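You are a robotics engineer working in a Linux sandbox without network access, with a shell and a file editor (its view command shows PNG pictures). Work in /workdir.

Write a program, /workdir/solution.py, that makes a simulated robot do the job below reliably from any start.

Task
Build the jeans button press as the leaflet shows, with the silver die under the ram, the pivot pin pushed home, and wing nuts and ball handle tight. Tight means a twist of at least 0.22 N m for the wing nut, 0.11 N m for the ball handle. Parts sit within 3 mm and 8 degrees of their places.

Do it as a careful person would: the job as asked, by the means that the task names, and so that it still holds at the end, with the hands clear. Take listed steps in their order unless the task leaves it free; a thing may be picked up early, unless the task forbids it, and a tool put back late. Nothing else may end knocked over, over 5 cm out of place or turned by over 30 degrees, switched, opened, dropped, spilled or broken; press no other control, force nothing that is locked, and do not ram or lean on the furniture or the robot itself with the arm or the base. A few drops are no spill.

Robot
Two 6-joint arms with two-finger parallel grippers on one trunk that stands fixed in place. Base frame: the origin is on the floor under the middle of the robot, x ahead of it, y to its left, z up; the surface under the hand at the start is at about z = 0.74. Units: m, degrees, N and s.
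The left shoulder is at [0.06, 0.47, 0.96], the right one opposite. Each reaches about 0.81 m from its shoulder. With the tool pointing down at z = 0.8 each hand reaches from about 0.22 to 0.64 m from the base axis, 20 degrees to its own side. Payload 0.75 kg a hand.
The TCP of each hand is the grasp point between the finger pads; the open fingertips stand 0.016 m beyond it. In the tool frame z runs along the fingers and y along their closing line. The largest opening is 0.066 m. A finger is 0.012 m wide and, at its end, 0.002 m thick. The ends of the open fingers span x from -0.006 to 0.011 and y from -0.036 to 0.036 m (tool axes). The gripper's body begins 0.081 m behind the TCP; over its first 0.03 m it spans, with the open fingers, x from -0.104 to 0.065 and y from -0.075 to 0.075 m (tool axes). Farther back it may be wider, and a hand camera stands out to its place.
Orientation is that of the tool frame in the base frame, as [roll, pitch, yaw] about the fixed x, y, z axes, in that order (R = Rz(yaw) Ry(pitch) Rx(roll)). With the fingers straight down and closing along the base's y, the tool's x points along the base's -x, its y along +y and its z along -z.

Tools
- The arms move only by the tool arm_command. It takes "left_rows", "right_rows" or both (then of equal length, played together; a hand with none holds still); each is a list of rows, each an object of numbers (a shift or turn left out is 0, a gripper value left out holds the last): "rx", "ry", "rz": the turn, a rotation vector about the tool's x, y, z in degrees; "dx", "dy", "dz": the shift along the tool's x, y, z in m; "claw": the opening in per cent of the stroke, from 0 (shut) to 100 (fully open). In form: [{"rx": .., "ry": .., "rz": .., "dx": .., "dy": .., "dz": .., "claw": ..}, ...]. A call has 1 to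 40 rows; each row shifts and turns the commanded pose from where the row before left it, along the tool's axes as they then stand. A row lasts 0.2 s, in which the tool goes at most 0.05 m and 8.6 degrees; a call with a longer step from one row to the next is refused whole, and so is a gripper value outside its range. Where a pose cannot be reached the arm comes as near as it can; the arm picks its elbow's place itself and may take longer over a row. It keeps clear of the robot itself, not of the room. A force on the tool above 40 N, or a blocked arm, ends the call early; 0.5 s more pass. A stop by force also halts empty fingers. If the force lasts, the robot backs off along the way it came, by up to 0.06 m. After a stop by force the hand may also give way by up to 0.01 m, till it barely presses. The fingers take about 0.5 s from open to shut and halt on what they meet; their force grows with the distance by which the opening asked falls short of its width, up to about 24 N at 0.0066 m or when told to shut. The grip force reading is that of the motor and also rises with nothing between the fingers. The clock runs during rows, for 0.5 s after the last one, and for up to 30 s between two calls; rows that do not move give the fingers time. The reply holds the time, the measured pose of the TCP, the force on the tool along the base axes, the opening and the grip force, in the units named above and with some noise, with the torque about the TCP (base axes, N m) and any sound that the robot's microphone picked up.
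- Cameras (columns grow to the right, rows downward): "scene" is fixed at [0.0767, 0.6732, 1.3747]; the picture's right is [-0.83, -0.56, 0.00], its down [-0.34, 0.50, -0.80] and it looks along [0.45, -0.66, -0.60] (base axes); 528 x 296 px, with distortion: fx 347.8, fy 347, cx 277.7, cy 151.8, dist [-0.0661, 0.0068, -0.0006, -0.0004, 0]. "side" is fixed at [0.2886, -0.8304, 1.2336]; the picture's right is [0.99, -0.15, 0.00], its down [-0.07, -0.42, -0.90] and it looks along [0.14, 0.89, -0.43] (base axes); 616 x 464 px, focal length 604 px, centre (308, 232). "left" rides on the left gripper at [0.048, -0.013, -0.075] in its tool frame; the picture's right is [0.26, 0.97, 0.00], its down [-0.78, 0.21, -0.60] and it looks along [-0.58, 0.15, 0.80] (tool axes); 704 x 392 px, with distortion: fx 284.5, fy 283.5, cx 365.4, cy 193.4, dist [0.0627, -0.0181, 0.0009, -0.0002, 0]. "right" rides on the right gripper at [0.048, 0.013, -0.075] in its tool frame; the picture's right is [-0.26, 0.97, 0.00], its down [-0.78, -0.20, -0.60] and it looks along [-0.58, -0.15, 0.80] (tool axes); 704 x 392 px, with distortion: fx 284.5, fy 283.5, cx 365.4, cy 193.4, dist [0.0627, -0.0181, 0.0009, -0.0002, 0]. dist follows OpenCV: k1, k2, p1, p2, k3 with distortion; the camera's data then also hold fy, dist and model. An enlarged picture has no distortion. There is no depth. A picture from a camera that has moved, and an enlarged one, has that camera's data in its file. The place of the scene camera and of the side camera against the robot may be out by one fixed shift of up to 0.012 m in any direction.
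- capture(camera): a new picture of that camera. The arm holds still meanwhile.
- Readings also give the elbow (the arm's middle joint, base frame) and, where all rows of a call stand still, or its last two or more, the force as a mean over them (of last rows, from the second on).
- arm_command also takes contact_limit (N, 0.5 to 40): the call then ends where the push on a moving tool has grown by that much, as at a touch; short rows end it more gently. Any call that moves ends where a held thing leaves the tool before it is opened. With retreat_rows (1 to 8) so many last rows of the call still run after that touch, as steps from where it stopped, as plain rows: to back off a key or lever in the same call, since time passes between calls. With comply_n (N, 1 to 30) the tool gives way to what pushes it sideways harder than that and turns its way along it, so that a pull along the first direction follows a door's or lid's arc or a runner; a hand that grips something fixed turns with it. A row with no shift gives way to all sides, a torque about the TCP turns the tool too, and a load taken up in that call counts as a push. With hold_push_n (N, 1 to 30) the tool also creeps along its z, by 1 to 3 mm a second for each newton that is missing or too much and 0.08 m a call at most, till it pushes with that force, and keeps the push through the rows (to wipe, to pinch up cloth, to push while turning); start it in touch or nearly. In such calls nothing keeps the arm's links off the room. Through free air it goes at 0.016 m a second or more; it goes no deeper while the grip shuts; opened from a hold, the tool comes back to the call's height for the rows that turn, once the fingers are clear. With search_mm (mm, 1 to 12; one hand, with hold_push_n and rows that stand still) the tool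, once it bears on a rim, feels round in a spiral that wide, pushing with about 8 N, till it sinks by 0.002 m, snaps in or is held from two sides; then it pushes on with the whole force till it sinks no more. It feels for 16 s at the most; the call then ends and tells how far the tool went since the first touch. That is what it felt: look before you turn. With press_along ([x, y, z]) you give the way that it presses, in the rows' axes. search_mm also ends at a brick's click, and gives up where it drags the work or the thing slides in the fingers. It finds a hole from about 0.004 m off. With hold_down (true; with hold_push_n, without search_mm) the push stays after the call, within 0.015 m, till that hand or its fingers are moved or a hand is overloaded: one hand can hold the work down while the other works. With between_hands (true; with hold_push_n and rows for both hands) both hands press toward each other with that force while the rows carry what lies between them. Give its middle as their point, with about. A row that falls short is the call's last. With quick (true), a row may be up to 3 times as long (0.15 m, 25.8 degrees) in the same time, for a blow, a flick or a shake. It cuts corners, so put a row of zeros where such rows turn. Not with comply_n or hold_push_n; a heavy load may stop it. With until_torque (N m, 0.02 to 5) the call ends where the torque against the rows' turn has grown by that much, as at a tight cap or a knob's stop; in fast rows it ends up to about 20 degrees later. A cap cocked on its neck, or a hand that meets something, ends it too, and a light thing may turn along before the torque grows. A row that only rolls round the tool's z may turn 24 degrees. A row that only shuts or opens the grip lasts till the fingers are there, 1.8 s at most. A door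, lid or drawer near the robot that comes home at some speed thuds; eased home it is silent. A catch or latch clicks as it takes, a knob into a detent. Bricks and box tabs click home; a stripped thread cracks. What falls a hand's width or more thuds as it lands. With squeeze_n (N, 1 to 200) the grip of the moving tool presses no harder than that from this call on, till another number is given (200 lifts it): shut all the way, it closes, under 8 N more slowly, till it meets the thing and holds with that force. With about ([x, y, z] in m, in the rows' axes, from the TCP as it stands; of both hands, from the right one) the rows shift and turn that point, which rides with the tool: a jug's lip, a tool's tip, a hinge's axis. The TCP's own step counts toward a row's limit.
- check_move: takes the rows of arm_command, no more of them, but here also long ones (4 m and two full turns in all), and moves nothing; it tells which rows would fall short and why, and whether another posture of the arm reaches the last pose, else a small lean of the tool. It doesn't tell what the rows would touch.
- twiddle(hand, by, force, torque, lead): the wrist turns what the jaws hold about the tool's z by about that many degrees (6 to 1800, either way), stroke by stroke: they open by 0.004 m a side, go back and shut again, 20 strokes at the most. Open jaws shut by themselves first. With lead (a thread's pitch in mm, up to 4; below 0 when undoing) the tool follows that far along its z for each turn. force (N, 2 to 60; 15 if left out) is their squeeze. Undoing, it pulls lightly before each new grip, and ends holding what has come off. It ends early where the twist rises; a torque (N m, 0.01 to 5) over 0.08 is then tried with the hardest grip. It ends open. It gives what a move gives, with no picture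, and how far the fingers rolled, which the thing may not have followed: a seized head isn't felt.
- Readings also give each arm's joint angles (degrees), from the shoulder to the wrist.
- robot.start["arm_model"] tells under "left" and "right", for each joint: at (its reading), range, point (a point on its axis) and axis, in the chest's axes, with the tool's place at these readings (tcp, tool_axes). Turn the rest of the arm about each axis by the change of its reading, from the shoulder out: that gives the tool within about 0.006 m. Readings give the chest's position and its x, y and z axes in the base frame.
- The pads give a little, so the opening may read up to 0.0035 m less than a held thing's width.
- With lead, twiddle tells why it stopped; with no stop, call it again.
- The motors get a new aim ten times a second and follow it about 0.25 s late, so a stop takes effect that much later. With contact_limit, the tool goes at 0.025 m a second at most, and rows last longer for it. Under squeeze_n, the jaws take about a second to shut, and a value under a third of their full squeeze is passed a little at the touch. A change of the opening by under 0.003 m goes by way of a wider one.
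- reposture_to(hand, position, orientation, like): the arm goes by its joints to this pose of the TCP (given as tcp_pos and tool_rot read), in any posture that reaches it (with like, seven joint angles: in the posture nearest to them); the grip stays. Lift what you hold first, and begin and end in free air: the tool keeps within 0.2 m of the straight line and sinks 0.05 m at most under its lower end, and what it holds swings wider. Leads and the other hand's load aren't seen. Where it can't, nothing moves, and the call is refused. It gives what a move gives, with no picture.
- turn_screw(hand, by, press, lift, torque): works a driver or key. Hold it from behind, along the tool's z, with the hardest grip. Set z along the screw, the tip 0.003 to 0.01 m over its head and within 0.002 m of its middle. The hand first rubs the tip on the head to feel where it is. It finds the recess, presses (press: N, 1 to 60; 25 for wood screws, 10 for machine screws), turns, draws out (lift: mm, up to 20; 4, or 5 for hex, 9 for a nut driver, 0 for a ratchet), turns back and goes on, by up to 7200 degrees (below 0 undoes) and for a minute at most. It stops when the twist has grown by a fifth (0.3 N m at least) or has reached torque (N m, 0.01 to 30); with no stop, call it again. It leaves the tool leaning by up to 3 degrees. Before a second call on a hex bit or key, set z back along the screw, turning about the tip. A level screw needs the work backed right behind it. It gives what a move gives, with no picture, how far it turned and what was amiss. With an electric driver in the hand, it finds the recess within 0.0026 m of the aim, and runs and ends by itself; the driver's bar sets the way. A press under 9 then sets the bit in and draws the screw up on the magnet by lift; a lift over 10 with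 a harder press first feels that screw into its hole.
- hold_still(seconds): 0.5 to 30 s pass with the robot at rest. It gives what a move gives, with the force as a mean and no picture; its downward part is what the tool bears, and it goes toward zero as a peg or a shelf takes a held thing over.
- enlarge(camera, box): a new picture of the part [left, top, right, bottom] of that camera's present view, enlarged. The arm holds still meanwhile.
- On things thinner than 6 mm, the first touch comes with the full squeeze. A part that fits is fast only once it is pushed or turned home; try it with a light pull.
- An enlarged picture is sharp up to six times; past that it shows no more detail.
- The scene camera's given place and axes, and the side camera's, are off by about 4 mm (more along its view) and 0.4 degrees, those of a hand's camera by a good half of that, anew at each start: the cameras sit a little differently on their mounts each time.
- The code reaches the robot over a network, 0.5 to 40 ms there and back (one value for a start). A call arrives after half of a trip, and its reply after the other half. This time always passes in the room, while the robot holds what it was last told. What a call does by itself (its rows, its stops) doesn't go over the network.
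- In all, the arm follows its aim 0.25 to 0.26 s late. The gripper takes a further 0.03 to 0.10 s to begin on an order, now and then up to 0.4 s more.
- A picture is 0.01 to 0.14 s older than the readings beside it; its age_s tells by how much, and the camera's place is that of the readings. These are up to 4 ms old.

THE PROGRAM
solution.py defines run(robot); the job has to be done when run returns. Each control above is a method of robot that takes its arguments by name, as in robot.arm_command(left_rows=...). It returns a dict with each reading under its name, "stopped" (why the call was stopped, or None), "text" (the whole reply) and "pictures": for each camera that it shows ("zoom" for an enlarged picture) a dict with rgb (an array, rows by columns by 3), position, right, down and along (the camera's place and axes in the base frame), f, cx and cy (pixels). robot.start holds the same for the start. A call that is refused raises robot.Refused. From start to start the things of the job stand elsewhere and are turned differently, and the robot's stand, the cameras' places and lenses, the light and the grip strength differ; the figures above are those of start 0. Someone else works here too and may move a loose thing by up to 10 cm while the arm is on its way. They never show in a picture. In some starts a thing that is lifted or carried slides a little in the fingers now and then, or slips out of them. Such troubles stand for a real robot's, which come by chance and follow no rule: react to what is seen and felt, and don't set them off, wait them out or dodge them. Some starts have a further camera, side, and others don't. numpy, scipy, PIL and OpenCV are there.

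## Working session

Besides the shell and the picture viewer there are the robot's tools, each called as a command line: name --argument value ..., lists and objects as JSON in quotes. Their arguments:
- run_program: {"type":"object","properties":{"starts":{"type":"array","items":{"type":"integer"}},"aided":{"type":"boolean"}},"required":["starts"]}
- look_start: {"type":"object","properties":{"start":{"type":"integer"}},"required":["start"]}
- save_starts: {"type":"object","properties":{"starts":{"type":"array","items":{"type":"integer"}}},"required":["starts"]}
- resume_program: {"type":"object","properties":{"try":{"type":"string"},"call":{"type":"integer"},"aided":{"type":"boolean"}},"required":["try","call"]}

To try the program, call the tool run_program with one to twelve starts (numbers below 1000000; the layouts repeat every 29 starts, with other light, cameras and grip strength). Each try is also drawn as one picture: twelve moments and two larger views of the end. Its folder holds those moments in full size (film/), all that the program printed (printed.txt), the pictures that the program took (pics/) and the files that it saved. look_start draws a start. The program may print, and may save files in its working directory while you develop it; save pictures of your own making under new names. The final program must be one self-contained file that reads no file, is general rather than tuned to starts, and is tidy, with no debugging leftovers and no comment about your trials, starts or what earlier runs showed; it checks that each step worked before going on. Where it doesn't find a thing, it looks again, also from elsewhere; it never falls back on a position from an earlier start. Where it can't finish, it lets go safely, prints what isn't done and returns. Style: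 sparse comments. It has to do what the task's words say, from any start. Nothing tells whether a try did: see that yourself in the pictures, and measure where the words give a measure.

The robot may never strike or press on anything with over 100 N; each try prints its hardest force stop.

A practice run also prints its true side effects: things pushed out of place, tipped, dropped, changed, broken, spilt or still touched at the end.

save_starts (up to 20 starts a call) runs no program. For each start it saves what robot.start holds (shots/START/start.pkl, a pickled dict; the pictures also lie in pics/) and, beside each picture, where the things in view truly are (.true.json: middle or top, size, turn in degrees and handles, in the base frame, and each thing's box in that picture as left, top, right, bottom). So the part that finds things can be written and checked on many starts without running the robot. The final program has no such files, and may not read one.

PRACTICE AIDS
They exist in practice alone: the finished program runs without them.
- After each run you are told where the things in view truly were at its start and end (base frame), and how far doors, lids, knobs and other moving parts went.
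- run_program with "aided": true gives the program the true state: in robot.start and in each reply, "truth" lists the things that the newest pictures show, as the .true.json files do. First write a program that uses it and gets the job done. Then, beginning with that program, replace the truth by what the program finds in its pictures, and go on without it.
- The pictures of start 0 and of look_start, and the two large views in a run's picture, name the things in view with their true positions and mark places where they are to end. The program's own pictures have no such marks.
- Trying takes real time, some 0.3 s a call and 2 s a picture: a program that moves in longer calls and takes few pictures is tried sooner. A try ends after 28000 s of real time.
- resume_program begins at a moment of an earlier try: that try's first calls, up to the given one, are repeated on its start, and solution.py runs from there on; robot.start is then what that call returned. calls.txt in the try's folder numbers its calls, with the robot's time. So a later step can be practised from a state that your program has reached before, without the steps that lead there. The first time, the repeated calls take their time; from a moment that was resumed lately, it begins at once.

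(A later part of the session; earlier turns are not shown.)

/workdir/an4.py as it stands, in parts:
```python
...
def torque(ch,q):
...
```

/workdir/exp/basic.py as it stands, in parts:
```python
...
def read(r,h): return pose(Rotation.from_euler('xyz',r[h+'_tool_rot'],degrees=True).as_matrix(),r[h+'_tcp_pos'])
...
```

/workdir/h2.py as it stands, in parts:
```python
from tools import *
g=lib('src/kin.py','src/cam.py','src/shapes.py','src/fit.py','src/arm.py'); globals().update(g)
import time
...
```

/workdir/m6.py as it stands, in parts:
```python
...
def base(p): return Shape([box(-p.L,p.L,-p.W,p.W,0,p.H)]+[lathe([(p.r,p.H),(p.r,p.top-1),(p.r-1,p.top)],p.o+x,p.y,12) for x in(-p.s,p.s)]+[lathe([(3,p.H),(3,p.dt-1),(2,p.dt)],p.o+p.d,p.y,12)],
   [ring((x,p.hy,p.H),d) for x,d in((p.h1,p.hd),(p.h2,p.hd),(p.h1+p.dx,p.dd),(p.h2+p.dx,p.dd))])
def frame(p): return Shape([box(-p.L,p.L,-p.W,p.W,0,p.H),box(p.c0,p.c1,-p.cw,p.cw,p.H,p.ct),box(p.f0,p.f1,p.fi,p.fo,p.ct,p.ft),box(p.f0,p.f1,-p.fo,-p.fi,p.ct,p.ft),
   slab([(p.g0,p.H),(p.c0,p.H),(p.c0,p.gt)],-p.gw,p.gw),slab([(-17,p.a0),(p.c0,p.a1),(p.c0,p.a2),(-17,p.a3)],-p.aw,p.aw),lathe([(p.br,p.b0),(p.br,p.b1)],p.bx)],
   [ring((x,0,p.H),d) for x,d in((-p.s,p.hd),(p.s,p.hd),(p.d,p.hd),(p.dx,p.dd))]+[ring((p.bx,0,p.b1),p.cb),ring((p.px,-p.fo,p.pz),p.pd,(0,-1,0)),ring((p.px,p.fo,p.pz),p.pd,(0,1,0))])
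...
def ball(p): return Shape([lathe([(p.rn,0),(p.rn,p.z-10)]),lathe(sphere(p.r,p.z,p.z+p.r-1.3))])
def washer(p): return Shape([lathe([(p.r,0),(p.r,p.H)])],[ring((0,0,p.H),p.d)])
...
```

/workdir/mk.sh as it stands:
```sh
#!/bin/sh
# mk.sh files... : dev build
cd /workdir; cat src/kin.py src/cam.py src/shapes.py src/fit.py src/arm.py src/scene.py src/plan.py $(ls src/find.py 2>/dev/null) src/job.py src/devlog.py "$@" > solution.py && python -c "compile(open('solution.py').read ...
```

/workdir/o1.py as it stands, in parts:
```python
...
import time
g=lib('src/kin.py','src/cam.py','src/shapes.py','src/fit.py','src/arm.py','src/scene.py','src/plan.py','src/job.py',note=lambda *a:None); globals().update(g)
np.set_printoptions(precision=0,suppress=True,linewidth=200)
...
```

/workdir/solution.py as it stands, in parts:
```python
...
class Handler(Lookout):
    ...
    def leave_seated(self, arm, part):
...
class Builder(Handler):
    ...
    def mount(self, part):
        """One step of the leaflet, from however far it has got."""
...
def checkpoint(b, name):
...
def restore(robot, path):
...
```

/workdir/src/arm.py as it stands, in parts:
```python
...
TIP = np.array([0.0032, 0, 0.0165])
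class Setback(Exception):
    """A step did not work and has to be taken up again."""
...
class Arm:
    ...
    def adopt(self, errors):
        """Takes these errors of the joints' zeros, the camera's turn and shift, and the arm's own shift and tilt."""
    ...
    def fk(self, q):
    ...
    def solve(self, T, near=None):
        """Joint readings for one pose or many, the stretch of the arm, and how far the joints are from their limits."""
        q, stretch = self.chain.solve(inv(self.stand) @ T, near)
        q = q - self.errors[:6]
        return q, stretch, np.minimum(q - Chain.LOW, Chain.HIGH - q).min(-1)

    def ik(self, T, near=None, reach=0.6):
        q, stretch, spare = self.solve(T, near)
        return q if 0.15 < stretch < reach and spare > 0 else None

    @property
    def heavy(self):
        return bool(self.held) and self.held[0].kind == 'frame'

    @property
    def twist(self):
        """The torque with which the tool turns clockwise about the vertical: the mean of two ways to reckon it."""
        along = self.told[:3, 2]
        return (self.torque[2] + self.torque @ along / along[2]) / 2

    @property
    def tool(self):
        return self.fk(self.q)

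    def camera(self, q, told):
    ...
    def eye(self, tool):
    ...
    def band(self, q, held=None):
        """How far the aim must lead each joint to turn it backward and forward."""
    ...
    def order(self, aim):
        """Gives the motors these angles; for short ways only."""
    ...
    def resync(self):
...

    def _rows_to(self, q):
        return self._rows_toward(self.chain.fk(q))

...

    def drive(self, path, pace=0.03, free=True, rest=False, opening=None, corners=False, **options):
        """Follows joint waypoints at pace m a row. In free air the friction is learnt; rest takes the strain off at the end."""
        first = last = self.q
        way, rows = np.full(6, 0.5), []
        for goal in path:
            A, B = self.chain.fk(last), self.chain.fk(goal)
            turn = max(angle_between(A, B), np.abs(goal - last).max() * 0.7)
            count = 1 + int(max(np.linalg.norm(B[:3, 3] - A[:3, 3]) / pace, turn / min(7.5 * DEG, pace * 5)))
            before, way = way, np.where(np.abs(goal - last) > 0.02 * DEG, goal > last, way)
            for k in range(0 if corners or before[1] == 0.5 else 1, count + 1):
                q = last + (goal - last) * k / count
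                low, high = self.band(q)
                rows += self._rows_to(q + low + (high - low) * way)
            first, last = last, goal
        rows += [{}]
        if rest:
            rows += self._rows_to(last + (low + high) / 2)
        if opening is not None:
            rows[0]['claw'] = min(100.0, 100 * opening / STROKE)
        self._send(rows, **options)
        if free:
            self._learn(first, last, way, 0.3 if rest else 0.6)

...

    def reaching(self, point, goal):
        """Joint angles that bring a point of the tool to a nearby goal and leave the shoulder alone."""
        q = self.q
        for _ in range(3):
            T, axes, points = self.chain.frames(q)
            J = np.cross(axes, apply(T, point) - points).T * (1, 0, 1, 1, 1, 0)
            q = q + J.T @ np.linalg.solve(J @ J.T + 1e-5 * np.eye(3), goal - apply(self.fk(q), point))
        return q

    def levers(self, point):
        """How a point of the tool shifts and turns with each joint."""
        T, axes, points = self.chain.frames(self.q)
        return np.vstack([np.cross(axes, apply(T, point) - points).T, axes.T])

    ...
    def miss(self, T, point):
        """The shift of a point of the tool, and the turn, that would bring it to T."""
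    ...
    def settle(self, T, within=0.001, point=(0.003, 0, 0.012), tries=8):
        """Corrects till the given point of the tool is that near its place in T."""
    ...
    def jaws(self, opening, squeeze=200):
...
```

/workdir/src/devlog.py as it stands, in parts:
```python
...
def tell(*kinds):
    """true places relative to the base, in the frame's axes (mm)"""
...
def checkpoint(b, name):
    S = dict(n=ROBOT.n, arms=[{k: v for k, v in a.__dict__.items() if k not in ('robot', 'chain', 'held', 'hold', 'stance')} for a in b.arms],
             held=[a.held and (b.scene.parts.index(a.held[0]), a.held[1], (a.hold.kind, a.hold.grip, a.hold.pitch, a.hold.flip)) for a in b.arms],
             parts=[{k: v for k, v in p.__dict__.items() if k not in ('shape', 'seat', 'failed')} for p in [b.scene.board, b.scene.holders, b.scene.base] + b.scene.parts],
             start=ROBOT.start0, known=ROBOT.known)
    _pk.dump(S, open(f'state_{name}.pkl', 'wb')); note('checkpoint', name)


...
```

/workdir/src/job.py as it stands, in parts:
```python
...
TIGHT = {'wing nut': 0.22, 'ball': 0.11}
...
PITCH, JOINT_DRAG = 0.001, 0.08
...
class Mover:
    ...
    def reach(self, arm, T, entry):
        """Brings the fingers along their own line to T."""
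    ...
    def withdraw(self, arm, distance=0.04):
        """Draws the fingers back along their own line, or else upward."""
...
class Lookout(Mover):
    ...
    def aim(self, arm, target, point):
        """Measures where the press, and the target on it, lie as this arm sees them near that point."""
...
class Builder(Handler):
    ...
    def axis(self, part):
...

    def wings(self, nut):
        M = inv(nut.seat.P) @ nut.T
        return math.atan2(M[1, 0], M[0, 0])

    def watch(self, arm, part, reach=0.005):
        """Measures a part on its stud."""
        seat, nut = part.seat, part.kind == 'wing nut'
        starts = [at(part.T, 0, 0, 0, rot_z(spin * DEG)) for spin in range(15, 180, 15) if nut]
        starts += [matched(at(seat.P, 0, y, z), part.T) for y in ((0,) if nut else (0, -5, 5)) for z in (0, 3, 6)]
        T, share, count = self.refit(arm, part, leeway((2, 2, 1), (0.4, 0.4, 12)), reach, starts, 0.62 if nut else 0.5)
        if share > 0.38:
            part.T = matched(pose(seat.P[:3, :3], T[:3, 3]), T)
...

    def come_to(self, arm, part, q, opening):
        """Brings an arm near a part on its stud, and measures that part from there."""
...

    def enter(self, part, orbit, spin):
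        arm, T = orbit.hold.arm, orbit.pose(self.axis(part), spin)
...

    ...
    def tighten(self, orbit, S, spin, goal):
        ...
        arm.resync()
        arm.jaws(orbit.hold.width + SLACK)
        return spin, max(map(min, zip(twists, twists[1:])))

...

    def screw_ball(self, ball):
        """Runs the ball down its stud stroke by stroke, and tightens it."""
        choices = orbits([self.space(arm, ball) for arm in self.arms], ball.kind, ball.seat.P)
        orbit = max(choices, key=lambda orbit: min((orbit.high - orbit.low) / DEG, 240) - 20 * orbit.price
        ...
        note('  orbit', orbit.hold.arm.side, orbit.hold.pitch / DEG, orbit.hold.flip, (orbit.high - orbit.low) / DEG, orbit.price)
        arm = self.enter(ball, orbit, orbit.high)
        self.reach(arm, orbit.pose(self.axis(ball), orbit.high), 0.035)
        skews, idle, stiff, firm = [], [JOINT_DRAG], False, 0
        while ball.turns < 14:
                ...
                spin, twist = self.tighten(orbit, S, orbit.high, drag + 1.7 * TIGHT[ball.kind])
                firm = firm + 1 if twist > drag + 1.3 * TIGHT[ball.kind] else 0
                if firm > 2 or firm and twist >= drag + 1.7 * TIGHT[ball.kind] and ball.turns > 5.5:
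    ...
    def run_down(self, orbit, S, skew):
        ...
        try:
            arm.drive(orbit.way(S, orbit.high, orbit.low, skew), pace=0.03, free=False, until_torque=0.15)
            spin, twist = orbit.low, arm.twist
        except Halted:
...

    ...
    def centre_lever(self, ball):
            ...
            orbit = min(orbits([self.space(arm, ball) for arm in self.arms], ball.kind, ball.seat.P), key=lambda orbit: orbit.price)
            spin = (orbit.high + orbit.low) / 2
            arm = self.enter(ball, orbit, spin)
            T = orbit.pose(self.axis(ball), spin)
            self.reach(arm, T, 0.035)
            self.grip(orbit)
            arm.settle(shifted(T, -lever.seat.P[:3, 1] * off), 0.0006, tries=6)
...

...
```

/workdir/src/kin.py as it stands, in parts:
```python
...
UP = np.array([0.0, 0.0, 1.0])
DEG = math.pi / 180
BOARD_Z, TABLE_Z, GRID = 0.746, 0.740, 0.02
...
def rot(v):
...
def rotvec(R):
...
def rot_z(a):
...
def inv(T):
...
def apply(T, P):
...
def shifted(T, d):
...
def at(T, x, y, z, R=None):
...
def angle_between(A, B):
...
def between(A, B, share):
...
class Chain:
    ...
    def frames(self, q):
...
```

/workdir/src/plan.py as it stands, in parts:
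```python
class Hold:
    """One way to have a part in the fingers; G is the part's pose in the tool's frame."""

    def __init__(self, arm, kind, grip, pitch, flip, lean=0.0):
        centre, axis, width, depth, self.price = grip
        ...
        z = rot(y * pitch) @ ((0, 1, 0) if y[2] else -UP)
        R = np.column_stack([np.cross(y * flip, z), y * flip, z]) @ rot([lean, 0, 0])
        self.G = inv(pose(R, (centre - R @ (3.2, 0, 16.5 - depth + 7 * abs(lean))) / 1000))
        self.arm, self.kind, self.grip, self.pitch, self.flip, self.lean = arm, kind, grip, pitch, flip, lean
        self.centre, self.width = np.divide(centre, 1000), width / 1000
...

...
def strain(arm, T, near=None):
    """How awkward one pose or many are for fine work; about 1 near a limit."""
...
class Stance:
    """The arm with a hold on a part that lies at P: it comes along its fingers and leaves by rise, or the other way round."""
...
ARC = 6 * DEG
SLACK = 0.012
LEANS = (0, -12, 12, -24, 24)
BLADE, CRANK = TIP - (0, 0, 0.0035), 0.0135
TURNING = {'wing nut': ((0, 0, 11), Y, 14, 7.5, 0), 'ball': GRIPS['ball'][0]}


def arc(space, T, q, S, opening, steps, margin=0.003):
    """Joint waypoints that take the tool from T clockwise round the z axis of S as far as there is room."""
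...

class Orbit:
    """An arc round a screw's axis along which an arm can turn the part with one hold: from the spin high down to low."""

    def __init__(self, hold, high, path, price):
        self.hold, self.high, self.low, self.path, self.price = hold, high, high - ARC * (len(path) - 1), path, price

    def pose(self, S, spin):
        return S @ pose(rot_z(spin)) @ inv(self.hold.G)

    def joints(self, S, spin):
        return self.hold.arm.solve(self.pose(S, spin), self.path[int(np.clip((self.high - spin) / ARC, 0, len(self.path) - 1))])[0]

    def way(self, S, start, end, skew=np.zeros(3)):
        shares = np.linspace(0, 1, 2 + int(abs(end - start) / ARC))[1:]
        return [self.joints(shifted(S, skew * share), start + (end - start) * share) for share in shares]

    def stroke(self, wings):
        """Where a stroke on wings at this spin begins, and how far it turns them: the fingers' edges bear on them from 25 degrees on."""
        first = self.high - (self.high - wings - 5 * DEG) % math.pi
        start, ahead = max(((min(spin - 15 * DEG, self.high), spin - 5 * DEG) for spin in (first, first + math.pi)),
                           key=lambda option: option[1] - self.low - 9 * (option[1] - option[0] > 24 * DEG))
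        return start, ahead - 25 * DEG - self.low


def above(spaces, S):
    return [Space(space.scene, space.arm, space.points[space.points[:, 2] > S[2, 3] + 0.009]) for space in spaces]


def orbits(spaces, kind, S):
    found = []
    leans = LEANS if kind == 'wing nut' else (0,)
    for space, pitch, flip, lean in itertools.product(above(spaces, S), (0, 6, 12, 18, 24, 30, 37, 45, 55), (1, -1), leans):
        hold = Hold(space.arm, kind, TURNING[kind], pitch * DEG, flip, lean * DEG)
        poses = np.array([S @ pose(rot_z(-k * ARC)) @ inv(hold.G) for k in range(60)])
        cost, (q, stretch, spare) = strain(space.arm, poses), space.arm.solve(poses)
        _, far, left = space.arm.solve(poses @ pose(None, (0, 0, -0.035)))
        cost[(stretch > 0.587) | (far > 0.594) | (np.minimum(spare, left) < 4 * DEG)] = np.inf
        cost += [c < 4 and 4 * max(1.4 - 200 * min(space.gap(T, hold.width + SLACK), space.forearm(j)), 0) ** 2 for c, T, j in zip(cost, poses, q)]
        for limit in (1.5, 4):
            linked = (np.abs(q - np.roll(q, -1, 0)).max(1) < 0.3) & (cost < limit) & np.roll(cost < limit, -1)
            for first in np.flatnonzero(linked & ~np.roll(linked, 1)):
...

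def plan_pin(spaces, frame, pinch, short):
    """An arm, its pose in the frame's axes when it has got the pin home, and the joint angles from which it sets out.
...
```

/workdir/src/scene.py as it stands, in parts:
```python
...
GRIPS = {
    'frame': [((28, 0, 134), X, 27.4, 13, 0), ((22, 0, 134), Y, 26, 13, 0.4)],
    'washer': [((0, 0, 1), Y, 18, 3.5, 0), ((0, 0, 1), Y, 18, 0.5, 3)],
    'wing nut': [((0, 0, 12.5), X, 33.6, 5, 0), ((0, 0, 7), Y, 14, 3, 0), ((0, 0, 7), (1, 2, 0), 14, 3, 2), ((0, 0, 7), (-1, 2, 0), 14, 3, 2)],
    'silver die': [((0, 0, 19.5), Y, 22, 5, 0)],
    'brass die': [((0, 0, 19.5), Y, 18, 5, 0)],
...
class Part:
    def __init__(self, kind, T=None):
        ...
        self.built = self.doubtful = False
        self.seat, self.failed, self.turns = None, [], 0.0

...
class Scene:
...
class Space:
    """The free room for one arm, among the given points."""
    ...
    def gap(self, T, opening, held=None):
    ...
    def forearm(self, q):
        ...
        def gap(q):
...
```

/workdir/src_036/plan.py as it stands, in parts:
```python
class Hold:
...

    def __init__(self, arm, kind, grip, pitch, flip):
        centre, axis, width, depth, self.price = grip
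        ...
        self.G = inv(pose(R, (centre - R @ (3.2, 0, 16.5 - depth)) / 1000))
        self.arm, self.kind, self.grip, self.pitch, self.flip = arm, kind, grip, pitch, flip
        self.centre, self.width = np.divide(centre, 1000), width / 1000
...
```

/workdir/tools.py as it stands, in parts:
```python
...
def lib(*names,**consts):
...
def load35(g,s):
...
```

```bash
cd /workdir; python - <<'EOF'
def sub(f,a,b,n=1):
    s=open(f).read(); assert a in s,(f,a); open(f,'w').write(s.replace(a,b) if n==0 else s.replace(a,b,n))
def cut(f,a,b,new):
    s=open(f).read(); i=s.index(a); j=s.index(b,i); open(f,'w').write(s[:i]+new+s[j:])
P='src/plan.py'; A='src/arm.py'; J='src/job.py'
sub(P,"def __init__(self, arm, kind, grip, pitch, flip, lean=0.0):","def __init__(self, arm, kind, grip, pitch, flip):")
sub(P," @ rot([lean, 0, 0])","")
sub(P,"16.5 - depth + 7 * abs(lean)","16.5 - depth")
sub(P,"self.flip, self.lean = arm, kind, grip, pitch, flip, lean","self.flip = arm, kind, grip, pitch, flip")
cut(P,"SLACK = 0.012","def arc(",'''SLACK = 0.012
# The openings at which the fingers drive the wings and pass them, and how far the wings then lag behind the tool.
DRIVING, PASSING, LAG = 0.021, 0.043, 52 * DEG


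''')
cut(P,"class Orbit:","def plan_pin(",'''class Orbit:
    """An arc round the ball's axis along which an arm can turn it with one hold: from the spin high down to low."""

    def __init__(self, hold, high, path, price):
        self.hold, self.arm, self.path, self.price = hold, hold.arm, path, price
        self.high, self.low = high, high - ARC * (len(path) - 1)

    @property
    def twist(self):
        """The torque about the vertical: the mean of two ways to reckon it."""
        return (self.arm.torque[2] - self.arm.twist / self.arm.told[2, 2]) / 2

    def pose(self, S, spin):
        return S @ pose(rot_z(spin)) @ inv(self.hold.G)

    def joints(self, S, spin):
        return self.arm.solve(self.pose(S, spin), self.path[int(np.clip((self.high - spin) / ARC, 0, len(self.path) - 1))])[0]

    def way(self, S, start, end, skew=np.zeros(3)):
        shares = np.linspace(0, 1, 2 + int(abs(end - start) / ARC))[1:]
        return [self.joints(shifted(S, skew * share), start + (end - start) * share) for share in shares]


def above(spaces, S):
    return [Space(space.scene, space.arm, space.points[space.points[:, 2] > S[2, 3] + 0.009]) for space in spaces]


def orbits(spaces, S):
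    found = []
    for space, pitch, flip in itertools.product(above(spaces, S), (0, 6, 12, 18, 24, 30, 37, 45, 55), (1, -1)):
        hold = Hold(space.arm, 'ball', GRIPS['ball'][0], pitch * DEG, flip)
        poses = np.array([S @ pose(rot_z(-k * ARC)) @ inv(hold.G) for k in range(60)])
        cost, (q, stretch, spare) = strain(space.arm, poses), space.arm.solve(poses)
        _, far, left = space.arm.solve(poses @ pose(None, (0, 0, -0.035)))
        cost[(stretch > 0.587) | (far > 0.594) | (np.minimum(spare, left) < 4 * DEG)] = np.inf
        cost += [c < 4 and 4 * max(1.4 - 200 * min(space.gap(T, hold.width + SLACK), space.forearm(j)), 0) ** 2 for c, T, j in zip(cost, poses, q)]
        for limit in (1.5, 4):
            linked = (np.abs(q - np.roll(q, -1, 0)).max(1) < 0.3) & (cost < limit) & np.roll(cost < limit, -1)
            for first in np.flatnonzero(linked & ~np.roll(linked, 1)):
                k = (first + np.arange(min(np.argmin(np.roll(linked, -first)), 50) + 1)) % 60
                if len(k) > 4:
                    found.append(Orbit(hold, -first * ARC, q[k], cost[k].mean() + 0.3 * cost[k].max() + 0.03 * max(pitch - 24, 0)))
    if not found:
        raise Setback('no way to turn the ball')
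    return found


class Fork:
    """The parted fingers as a fork that drives a nut by its wings: the tool leans clear of the frame and rolls about its own axis."""

    def __init__(self, arm, tilt, yaw):
        self.arm, self.tilt, self.yaw = arm, tilt, yaw
        self.lean = rot(rot_z(yaw)[:, 1] * tilt)
        self.high = self.low = self.price = None

    @property
    def twist(self):
        return self.arm.twist * math.cos(self.tilt)

    def point(self, opening):
        """The point of the tool that lies midway between the wings; the lower fingertip stays above the washer."""
        tips = max(0.0045, (opening / 2 + 0.003) * math.sin(self.tilt))
        return TIP - (0, 0, (0.011 - tips) / math.cos(self.tilt))

    def pose(self, S, spin, opening):
        R = self.lean @ rot_z(spin) * (1, -1, -1)
        return pose(R, S[:3, 3] + UP * 0.011 - R @ self.point(opening))

    def joints(self, S, spin, opening=DRIVING):
        roll = self.arm.solve(self.pose(S, spin, opening), self.arm.q)[0][5]
        return self.arm.reaching(self.point(opening), S[:3, 3] + UP * 0.011, roll)

    def way(self, S, start, end, opening):
        return [self.joints(S, spin, opening) for spin in np.linspace(start, end, 2 + int(abs(end - start) / (22 * DEG)))]

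    def start(self, wings):
        """The highest spin at which the fingers can close in behind wings that stand at this one."""
        return self.high - (self.high - wings + 15 * DEG) % math.pi


def plan_fork(spaces, S, shunned):
    """The best fork with room for strokes of half a turn."""
    options, spins = [], -np.arange(36) * 10 * DEG
    for space, tilt, yaw in itertools.product(above(spaces, S), range(3, 39, 5), range(0, 360, 15)):
        fork = Fork(space.arm, tilt * DEG, yaw * DEG)
        poses = np.array([fork.pose(S, spin, PASSING) for spin in spins])
        cost = np.max([strain(space.arm, poses @ pose(None, (0, 0, -back))) * share for back, share in ((0, 1), (0.035, 0.5))], 0)
        cost += (tilt / 17) ** 2 + 2 * sum(angle_between(fork.lean, other.lean) < 0.15 and fork.arm is other.arm for other in shunned)
        options.append((cost.min(), cost, fork, space, poses))
    best, windows = None, (np.arange(36)[:, None] + np.arange(24)) % 36
    for least, cost, fork, space, poses in sorted(options, key=lambda option: option[0]):
        if least >= (best.price if best else math.inf):
            break
        q = space.arm.solve(poses)[0]
        cost += [5 * max(1 - min(space.gap(T, PASSING), space.forearm(j)) / 0.008, 0) ** 2 for T, j in zip(poses, q)]
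        prices = np.where(np.abs(np.diff(q[windows], axis=1)).max((1, 2)) < 0.4, cost[windows].max(1), np.inf)
        first = prices.argmin()
        fork.high, fork.low, fork.price = spins[first], spins[first] - 230 * DEG, prices[first]
        if fork.price < (best.price if best else least + 7):
            best = fork
    if best is None:
        raise Setback('no way to turn the wing nut')
    return best


''')
cut(A,"    @property\n    def twist(self):","    @property\n    def tool(",'''    @property
    def twist(self):
        """The torque with which the tool rolls clockwise about its own axis."""
        return -self.torque @ self.told[:3, 2]

''')
cut(A,"    def reaching(self","    def levers(",'''    def reaching(self, point, goal, roll):
        """Joint angles with this roll that bring a point of the tool to a nearby goal, mostly by the wrist and without the shoulder."""
        q, shares = np.r_[self.q[:5], roll], np.array([0.25, 0, 0.5, 1, 1, 0])
        for _ in range(3):
            T, axes, points = self.chain.frames(q)
            J = np.cross(axes, apply(T, point) - points).T * shares
            q = q + shares * (J.T @ np.linalg.solve(J @ J.T + 1e-4 * np.eye(3), goal - apply(self.fk(q), point)))
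        return q

''')
cut(A,"    def _rows_to(self","    def drive(",'''    def _rows_to(self, q, longest):
        start, goal, rows = self.aim, self.chain.fk(q), []
        count = 1 + int(max(np.linalg.norm(goal[:3, 3] - start[:3, 3]) / 0.048, angle_between(start, goal) / longest))
        for k in range(count):
            T = between(start, goal, (k + 1) / count)
            step = inv(self.aim) @ T
            rows.append(dict(zip(('dx', 'dy', 'dz', 'rx', 'ry', 'rz'), np.r_[step[:3, 3], np.degrees(rotvec(step[:3, :3]))].tolist())))
            self.aim = T
        return rows

''')
sub(A,"        way, rows = np.full(6, 0.5), []\n","        way, rows, longest = np.full(6, 0.5), [], (25 if options.get('quick') else 8.4) * DEG\n")
sub(A,"turn / min(7.5 * DEG, pace * 5)","turn / min(0.9 * longest, pace * 5)")
sub(A,"self._rows_to(q + low + (high - low) * way)","self._rows_to(q + low + (high - low) * way, longest)")
sub(A,"self._rows_to(last + (low + high) / 2)","self._rows_to(last + (low + high) / 2, longest)")
sub(J,"BLADE","TIP",0)
cut(J,"    def wings(self, nut):","    def watch(","")
cut(J,"    def enter(self, part","    def screw_ball(",'''    def enter(self, ball, orbit, spin):
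        """Brings the open fingers round the ball."""
        arm, T = orbit.arm, orbit.pose(self.axis(ball), spin)
        self.come_to(arm, ball, arm.solve(shifted(T, -T[:3, 2] * 0.035), orbit.joints(self.axis(ball), spin))[0], orbit.hold.width + SLACK)
        self.reach(arm, orbit.pose(self.axis(ball), spin), 0.035)

    def grip(self, orbit):
        orbit.arm.jaws(0)
        if abs(orbit.arm.width - orbit.hold.width) > 0.004:
            raise Setback('missed the ball')

    def tighten(self, turner, S, spin, goal):
        """Turns on in small steps till the twist is reached or the stroke ends; returns the spin and the greatest steady twist."""
        arm, twists = turner.arm, [0.0, 0.0]
        while spin > turner.low and min(twists[-2:]) < goal and len(twists) < (30 if max(twists[-3:]) > 0.14 else 14):
            before, spin = turner.joints(S, spin), spin - (1 if twists[-1] >= goal else 4) * DEG
            q = turner.joints(S, spin)
            low, high = arm.band(q)
            arm.order(q + np.where(np.abs(q - before) < 0.1 * DEG, (low + high) / 2, np.where(q > before, high, low)))
            twists.append(turner.twist)
        note('  twists', ' '.join('%.2f' % t for t in twists[2:]), 'width', arm.width * 1e3, 'miss', (arm.fk(turner.joints(S, spin)) - arm.tool)[:3, 3] * 1e3)
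        arm.resync()
        return spin, max(map(min, zip(twists, twists[1:])))

    def screw_nut(self, nut):
        """Runs a wing nut down its stud by half turns, and tightens it."""
        fork = plan_fork([self.space(arm, nut) for arm in self.arms], nut.seat.P, nut.forks)
        nut.forks.append(fork)
        arm, goal, spin = fork.arm, 0.03 + 1.45 * TIGHT[nut.kind], fork.high - 90 * DEG
        note('  fork', arm.side, fork.tilt / DEG, fork.yaw / DEG, fork.high / DEG, fork.price)
        T = fork.pose(nut.T, spin, PASSING)
        self.come_to(arm, nut, arm.solve(shifted(T, -T[:3, 2] * 0.035))[0], PASSING)
        self.reach(arm, fork.pose(nut.T, spin, PASSING), 0.035)
        for count in range(20):
            S, wings = nut.T, math.atan2(nut.T[1, 0], nut.T[0, 0])
            start, far = fork.start(wings), count and S[2, 3] - nut.seat.P[2, 3] > 0.002 and nut.turns < 4
            arm.drive(fork.way(S, spin, start, PASSING), pace=0.08, free=False, quick=True)
            note('   back', arm.miss(fork.pose(S, start, PASSING), fork.point(PASSING))[0] * 1e3)
            arm.settle(fork.pose(S, start, PASSING), 0.002, fork.point(PASSING), 4)
            arm.jaws(DRIVING)
            width = arm.width
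            try:
                arm.drive(fork.way(S, start, fork.low, DRIVING), pace=0.08 if far else 0.03, free=False, until_torque=0.12, quick=bool(far))
                spin, twist, stiff = fork.low, fork.twist, fork.twist > 0.14
            except Halted:
                spin, twist, stiff = fork.spin, fork.twist, True
            note('  stroke', count, 'far' if far else '', 'from', (fork.high - start) / DEG, 'by', (start - spin) / DEG, 'twist %.2f' % twist, 'width', width * 1e3, arm.width * 1e3,
                 'miss', arm.miss(fork.pose(S, spin, DRIVING), fork.point(DRIVING))[0] * 1e3)
            if stiff:
                spin, twist = self.tighten(fork, S, spin, goal)
            turn = max(start + 15 * DEG - LAG - spin, 0)
            nut.turns += turn / (2 * math.pi)
            nut.T = at(S, 0, 0, -np.clip((S - nut.seat.P)[2, 3], 0, PITCH * turn / (2 * math.pi)) * 1000, rot_z(-turn))
            arm.drive(fork.way(S, spin, spin + 20 * DEG, PASSING), pace=0.03, free=False)
            spin += 20 * DEG
            arm.jaws(PASSING)
            if stiff or count % 4 == 0:
                self.aim(arm, nut.seat.target, nut.centre)
                self.watch(arm, nut)
                tell(nut.kind)
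            if stiff and twist >= goal and (nut.turns > 5.2 or (nut.T - nut.seat.P)[2, 3] < 0.0015):
                return self.withdraw(arm, 0.035)
        raise Setback('the wing nut does not get tight')

''')
sub(P,'''    def point(self, opening):
        """The point''','''    @property
    def spin(self):
        x = self.lean.T @ self.arm.tool[:3, 0]
        return self.low - 1 + (math.atan2(x[1], x[0]) - self.low + 1) % (2 * math.pi)

    def point(self, opening):
        """The point''')
sub('src/scene.py',"self.seat, self.failed, self.turns = None, [], 0.0","self.seat, self.failed, self.forks, self.turns = None, [], [], 0.0")
sub('src/devlog.py',"'seat', 'failed')","'seat', 'failed', 'forks')")
sub(J,"orbits([self.space(arm, ball) for arm in self.arms], ball.kind, ball.seat.P)","orbits([self.space(arm, ball) for arm in self.arms], ball.seat.P)",0)
sub(J,"""        arm = self.enter(ball, orbit, orbit.high)
        self.reach(arm, orbit.pose(self.axis(ball), orbit.high), 0.035)
""","""        arm = orbit.arm
        self.enter(ball, orbit, orbit.high)
""")
sub(J,"""            spin = (orbit.high + orbit.low) / 2
            arm = self.enter(ball, orbit, spin)
            T = orbit.pose(self.axis(ball), spin)
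            self.reach(arm, T, 0.035)
""","""            arm, spin = orbit.arm, (orbit.high + orbit.low) / 2
            self.enter(ball, orbit, spin)
            T = orbit.pose(self.axis(ball), spin)
""")
sub(J,"""                firm = firm + 1 if twist""","""                arm.jaws(orbit.hold.width + SLACK)
                firm = firm + 1 if twist""")
sub(J,"spin, twist = orbit.low, arm.twist","spin, twist = orbit.low, orbit.twist")
EOF
cat > p6.py <<'EOF'
from tools import *
import time
np.set_printoptions(precision=1,suppress=True,legacy='1.25')
def note(*a): pass
def stash(**k): pass
g=lib(*[f'src/{n}.py' for n in 'kin cam shapes fit arm scene plan'.split()],note=note,stash=stash); globals().update(g)
arms,views,truth,sc=load35(g,5); arms=list(arms.values())
for a in arms: a.adopt(np.zeros(17))
for x,y in ((.479,-.02),(.529,-.07),(.479,.03),(.479,.13),(.479,-.12),(.529,.03),(.429,.08),(.429,-.12),(.429,.13),(.529,.13),(.529,-.12)):
    sc=Scene(); sc.base.T=pose(rot_z(-math.pi/2),(x,y,BOARD_Z)); sc.board.T=sc.holders.T=pose(None,(x+.0026,y,BOARD_Z)); sc.frame.T=at(sc.base.T,5,13,20)
    sp=[Space(sc,a,sc.points()) for a in arms]; out=[]
    for sx in (-80,90):
        S=at(sc.base.T,sx,13,31.9); t=time.time()
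        f=plan_fork(sp,S,[]); s=above([s for s in sp if s.arm is f.arm],S)[0]
        Ts=[f.pose(S,k,PASSING) for k in np.linspace(f.high,f.low,24)]
        print(x,y,sx,f.arm.side,round(f.tilt/DEG),round(f.yaw/DEG),round(f.high/DEG),'price',round(f.price,1),'gap',round(min(s.gap(T,PASSING) for T in Ts)*1e3,1),np.round(np.degrees(f.arm.solve(Ts[0])[0])),round(np.degrees(f.arm.solve(Ts[-1])[0][5])),round(time.time()-t,1))
EOF
python p6.py
```

```text
0.479 -0.02 -80 left 18 105 -130 price 1.8 gap 5.2 [-40.  49.  65. -13.  52. -83.] 147 2.8
0.479 -0.02 90 right 33 285 -30 price 3.9 gap 10.1 [  28.   47.   72.   38.   59. -142.] 88 3.9
0.529 -0.07 -80 left 28 135 -60 price 3.2 gap 11.7 [ -43.   55.   55.   -1.   42. -163.] 67 0.5
0.529 -0.07 90 right 33 270 -30 price 3.9 gap 12.6 [  22.   46.   74.   39.   53. -150.] 79 2.8
0.479 0.03 -80 left 18 90 -130 price 1.8 gap 5.2 [-34.  46.  72. -18.  54. -74.] 155 2.4
0.479 0.03 90 right 33 255 -20 price 3.9 gap 10.5 [  37.   43.   81.   36.   35. -150.] 79 2.1
0.479 0.13 -80 left 23 120 -110 price 1.9 gap 9.1 [-25.  31. 100. -25.  32. -76.] 153 2.2
0.479 0.13 90 right 33 255 0 price 4.2 gap 10.5 [  45.   55.   56.   24.   42. -149.] 80 1.5
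0.479 -0.12 -80 left 28 135 -70 price 3.2 gap 11.7 [ -50.   56.   54.    4.   43. -163.] 67 2.1
0.479 -0.12 90 right 28 270 -120 price 3.5 gap 5.0 [ 20.  36.  92.  36.  48. -64.] 165 4.5
0.529 0.03 -80 left 18 105 -130 price 1.9 gap 5.2 [-32.  52.  60. -15.  56. -75.] 154 1.1
0.529 0.03 90 right 33 240 -90 price 3.9 gap 8.5 [ 36.  47.  72.  24.  33. -71.] 158 2.3
0.429 0.08 -80 left 18 90 -130 price 1.8 gap 5.2 [-32.  34.  94. -22.  44. -67.] 162 3.1
0.429 0.08 90 right 33 255 -10 price 3.9 gap 10.5 [  45.   42.   83.   33.   30. -151.] 79 5.2
0.429 -0.12 -80 left 23 120 -70 price 2.0 gap 9.1 [ -52.   52.   60.   -4.   45. -160.] 70 3.1
0.429 -0.12 90 right 28 270 -120 price 3.5 gap 5.0 [ 23.  30. 104.  41.  42. -67.] 162 4.7
0.429 0.13 -80 left 23 60 -80 price 1.9 gap 8.9 [ -24.   36.   92.  -27.   58. -108.] 121 2.1
0.429 0.13 90 right 33 255 0 price 3.9 gap 10.5 [  49.   48.   71.   26.   34. -149.] 80 3.4
0.529 0.13 -80 left 23 120 -110 price 1.9 gap 9.1 [-23.  38.  87. -22.  38. -77.] 152 2.3
0.529 0.13 90 right 38 225 0 price 5.5 gap 10.5 [  47.   57.   54.   -3.   31. -131.] 98 1.4
0.529 -0.12 -80 left 33 135 -70 price 5.3 gap 16.9 [ -47.   61.   45.    2.   41. -158.] 72 2.3
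0.529 -0.12 90 right 28 270 -120 price 3.8 gap 5.0 [ 18.  44.  77.  33.  55. -60.] 169 3.2
```

```bash
cd /workdir; sed -i 's|space.forearm(j)) / 0.008, 0) \*\* 2|space.forearm(j)) / 0.0065, 0) ** 2|; s|range(3, 39, 5), range(0, 360, 15)|range(6, 40, 3), range(0, 360, 15)|' src/plan.py; python p6.py | cut -c1-70; cat > exp/e30.py <<'EOF'


def main(robot):
    now = robot.start
    b = restore(robot, '/workdir/runs/034_start0/state_3in.pkl')
    nut = b.scene.parts[3]; nut.built = False
    arm = b.arms[0]
    hold = Hold(arm, 'wing nut', GRIPS['wing nut'][0], 20 * DEG, 1)
    arm.resync()
    arm.hold, arm.held = hold, (nut, hold.G)
    arm.stance = Stance(hold, arm.tool @ hold.G, UP * 0.014, 0.003)
    b.leave_seated(arm, nut)
    note('clock', ROBOT.clock)
    b.screw_nut(nut)
    checkpoint(b, '3')
    note('clock', ROBOT.clock)
    b.mount(b.scene.parts[4])
    checkpoint(b, '4')
EOF
./mk.sh exp/e30.py; python -m pyflakes solution.py 2>/dev/null | head
```

```text
0.479 -0.02 -80 left 18 105 -130 price 1.4 gap 5.2 [-40.  49.  65. -13
0.479 -0.02 90 right 30 270 -20 price 3.2 gap 6.9 [  30.   42.   81.  
0.529 -0.07 -80 left 27 135 -60 price 3.1 gap 10.8 [ -43.   56.   53. 
0.529 -0.07 90 right 30 270 -30 price 3.2 gap 6.9 [  23.   46.   73.  
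0.479 0.03 -80 left 18 90 -130 price 1.3 gap 5.2 [-34.  46.  72. -18. 
0.479 0.03 90 right 30 270 -10 price 3.2 gap 6.9 [  35.   47.   71.   
0.479 0.13 -80 left 18 90 -30 price 1.5 gap 4.8 [ -24.   37.   89.  -2
0.479 0.13 90 right 30 255 -80 price 4.0 gap 5.5 [ 45.  58.  49.  19. 
0.479 -0.12 -80 left 27 135 -70 price 3.2 gap 10.8 [ -50.   57.   52. 
0.479 -0.12 90 right 30 270 -30 price 3.2 gap 6.9 [  20.   36.   94.  
0.529 0.03 -80 left 18 105 -130 price 1.4 gap 5.2 [-32.  52.  60. -15.
0.529 0.03 90 right 30 255 -80 price 3.3 gap 5.5 [ 34.  52.  62.  27. 
0.429 0.08 -80 left 18 90 -130 price 1.4 gap 5.2 [-32.  34.  94. -22. 
0.429 0.08 90 right 30 270 0 price 3.2 gap 6.9 [  43.   46.   74.   32
0.429 -0.12 -80 left 21 120 -70 price 1.9 gap 6.5 [ -52.   53.   57.  
0.429 -0.12 90 right 30 270 -40 price 3.2 gap 6.9 [  22.   29.  106.  
0.429 0.13 -80 left 18 90 -30 price 1.5 gap 4.8 [ -27.   30.  102.  -2
0.429 0.13 90 right 30 270 0 price 3.3 gap 6.9 [  47.   53.   60.   28
0.529 0.13 -80 left 18 90 -30 price 1.5 gap 4.8 [ -22.   44.   74.  -2
0.529 0.13 90 right 36 225 0 price 5.3 gap 7.9 [  47.   59.   51.   -2
0.529 -0.12 -80 left 33 135 -70 price 5.3 gap 16.9 [ -47.   61.   45. 
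0.529 -0.12 90 right 30 270 -30 price 3.2 gap 6.9 [  18.   43.   79.  
```

```bash
cd /workdir; ls; cat mk.sh; cat exp/e30.py; wc -l src/*.py
```

```text
an1.py
an2.py
an3.py
an4.py
an5.py
an6.py
b1.py
c0.py
c1.py
c2.py
c3.py
c4.py
d1.py
d2.py
exp
exp_old
f0.py
f1.py
f2.py
f3.py
f4.py
f5.py
g1.py
g2.py
g3.py
h1.py
h2.py
j1.py
j2.py
j3.py
k1.py
k2.py
k3.py
k4.py
k5.py
k6.py
lay.py
lg.py
m2.py
m3.py
m4.py
m5.py
m6.py
m7.py
meas.py
mk.sh
mont.py
mv.py
o1.py
ov.py
ov2.py
p1.py
p2.py
p3.py
p4.py
p5.py
p6.py
pics
pk.py
plot.py
rf.py
runs
sec.py
shots
solution.py
src
src_034
src_036
start0
tmp
tools.py
#!/bin/sh
# mk.sh files... : dev build
cd /workdir; cat src/kin.py src/cam.py src/shapes.py src/fit.py src/arm.py src/scene.py src/plan.py $(ls src/find.py 2>/dev/null) src/job.py src/devlog.py "$@" > solution.py && python -c "compile(open('solution.py').read(),'s','exec')"


def main(robot):
    now = robot.start
    b = restore(robot, '/workdir/runs/034_start0/state_3in.pkl')
    nut = b.scene.parts[3]; nut.built = False
    arm = b.arms[0]
    hold = Hold(arm, 'wing nut', GRIPS['wing nut'][0], 20 * DEG, 1)
    arm.resync()
    arm.hold, arm.held = hold, (nut, hold.G)
    arm.stance = Stance(hold, arm.tool @ hold.G, UP * 0.014, 0.003)
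    b.leave_seated(arm, nut)
    note('clock', ROBOT.clock)
    b.screw_nut(nut)
    checkpoint(b, '3')
    note('clock', ROBOT.clock)
    b.mount(b.scene.parts[4])
    checkpoint(b, '4')
   367 src/arm.py
   165 src/cam.py
    93 src/devlog.py
   283 src/find.py
    83 src/fit.py
   883 src/job.py
   131 src/kin.py
   386 src/plan.py
   232 src/scene.py
   151 src/shapes.py
  2774 total
```

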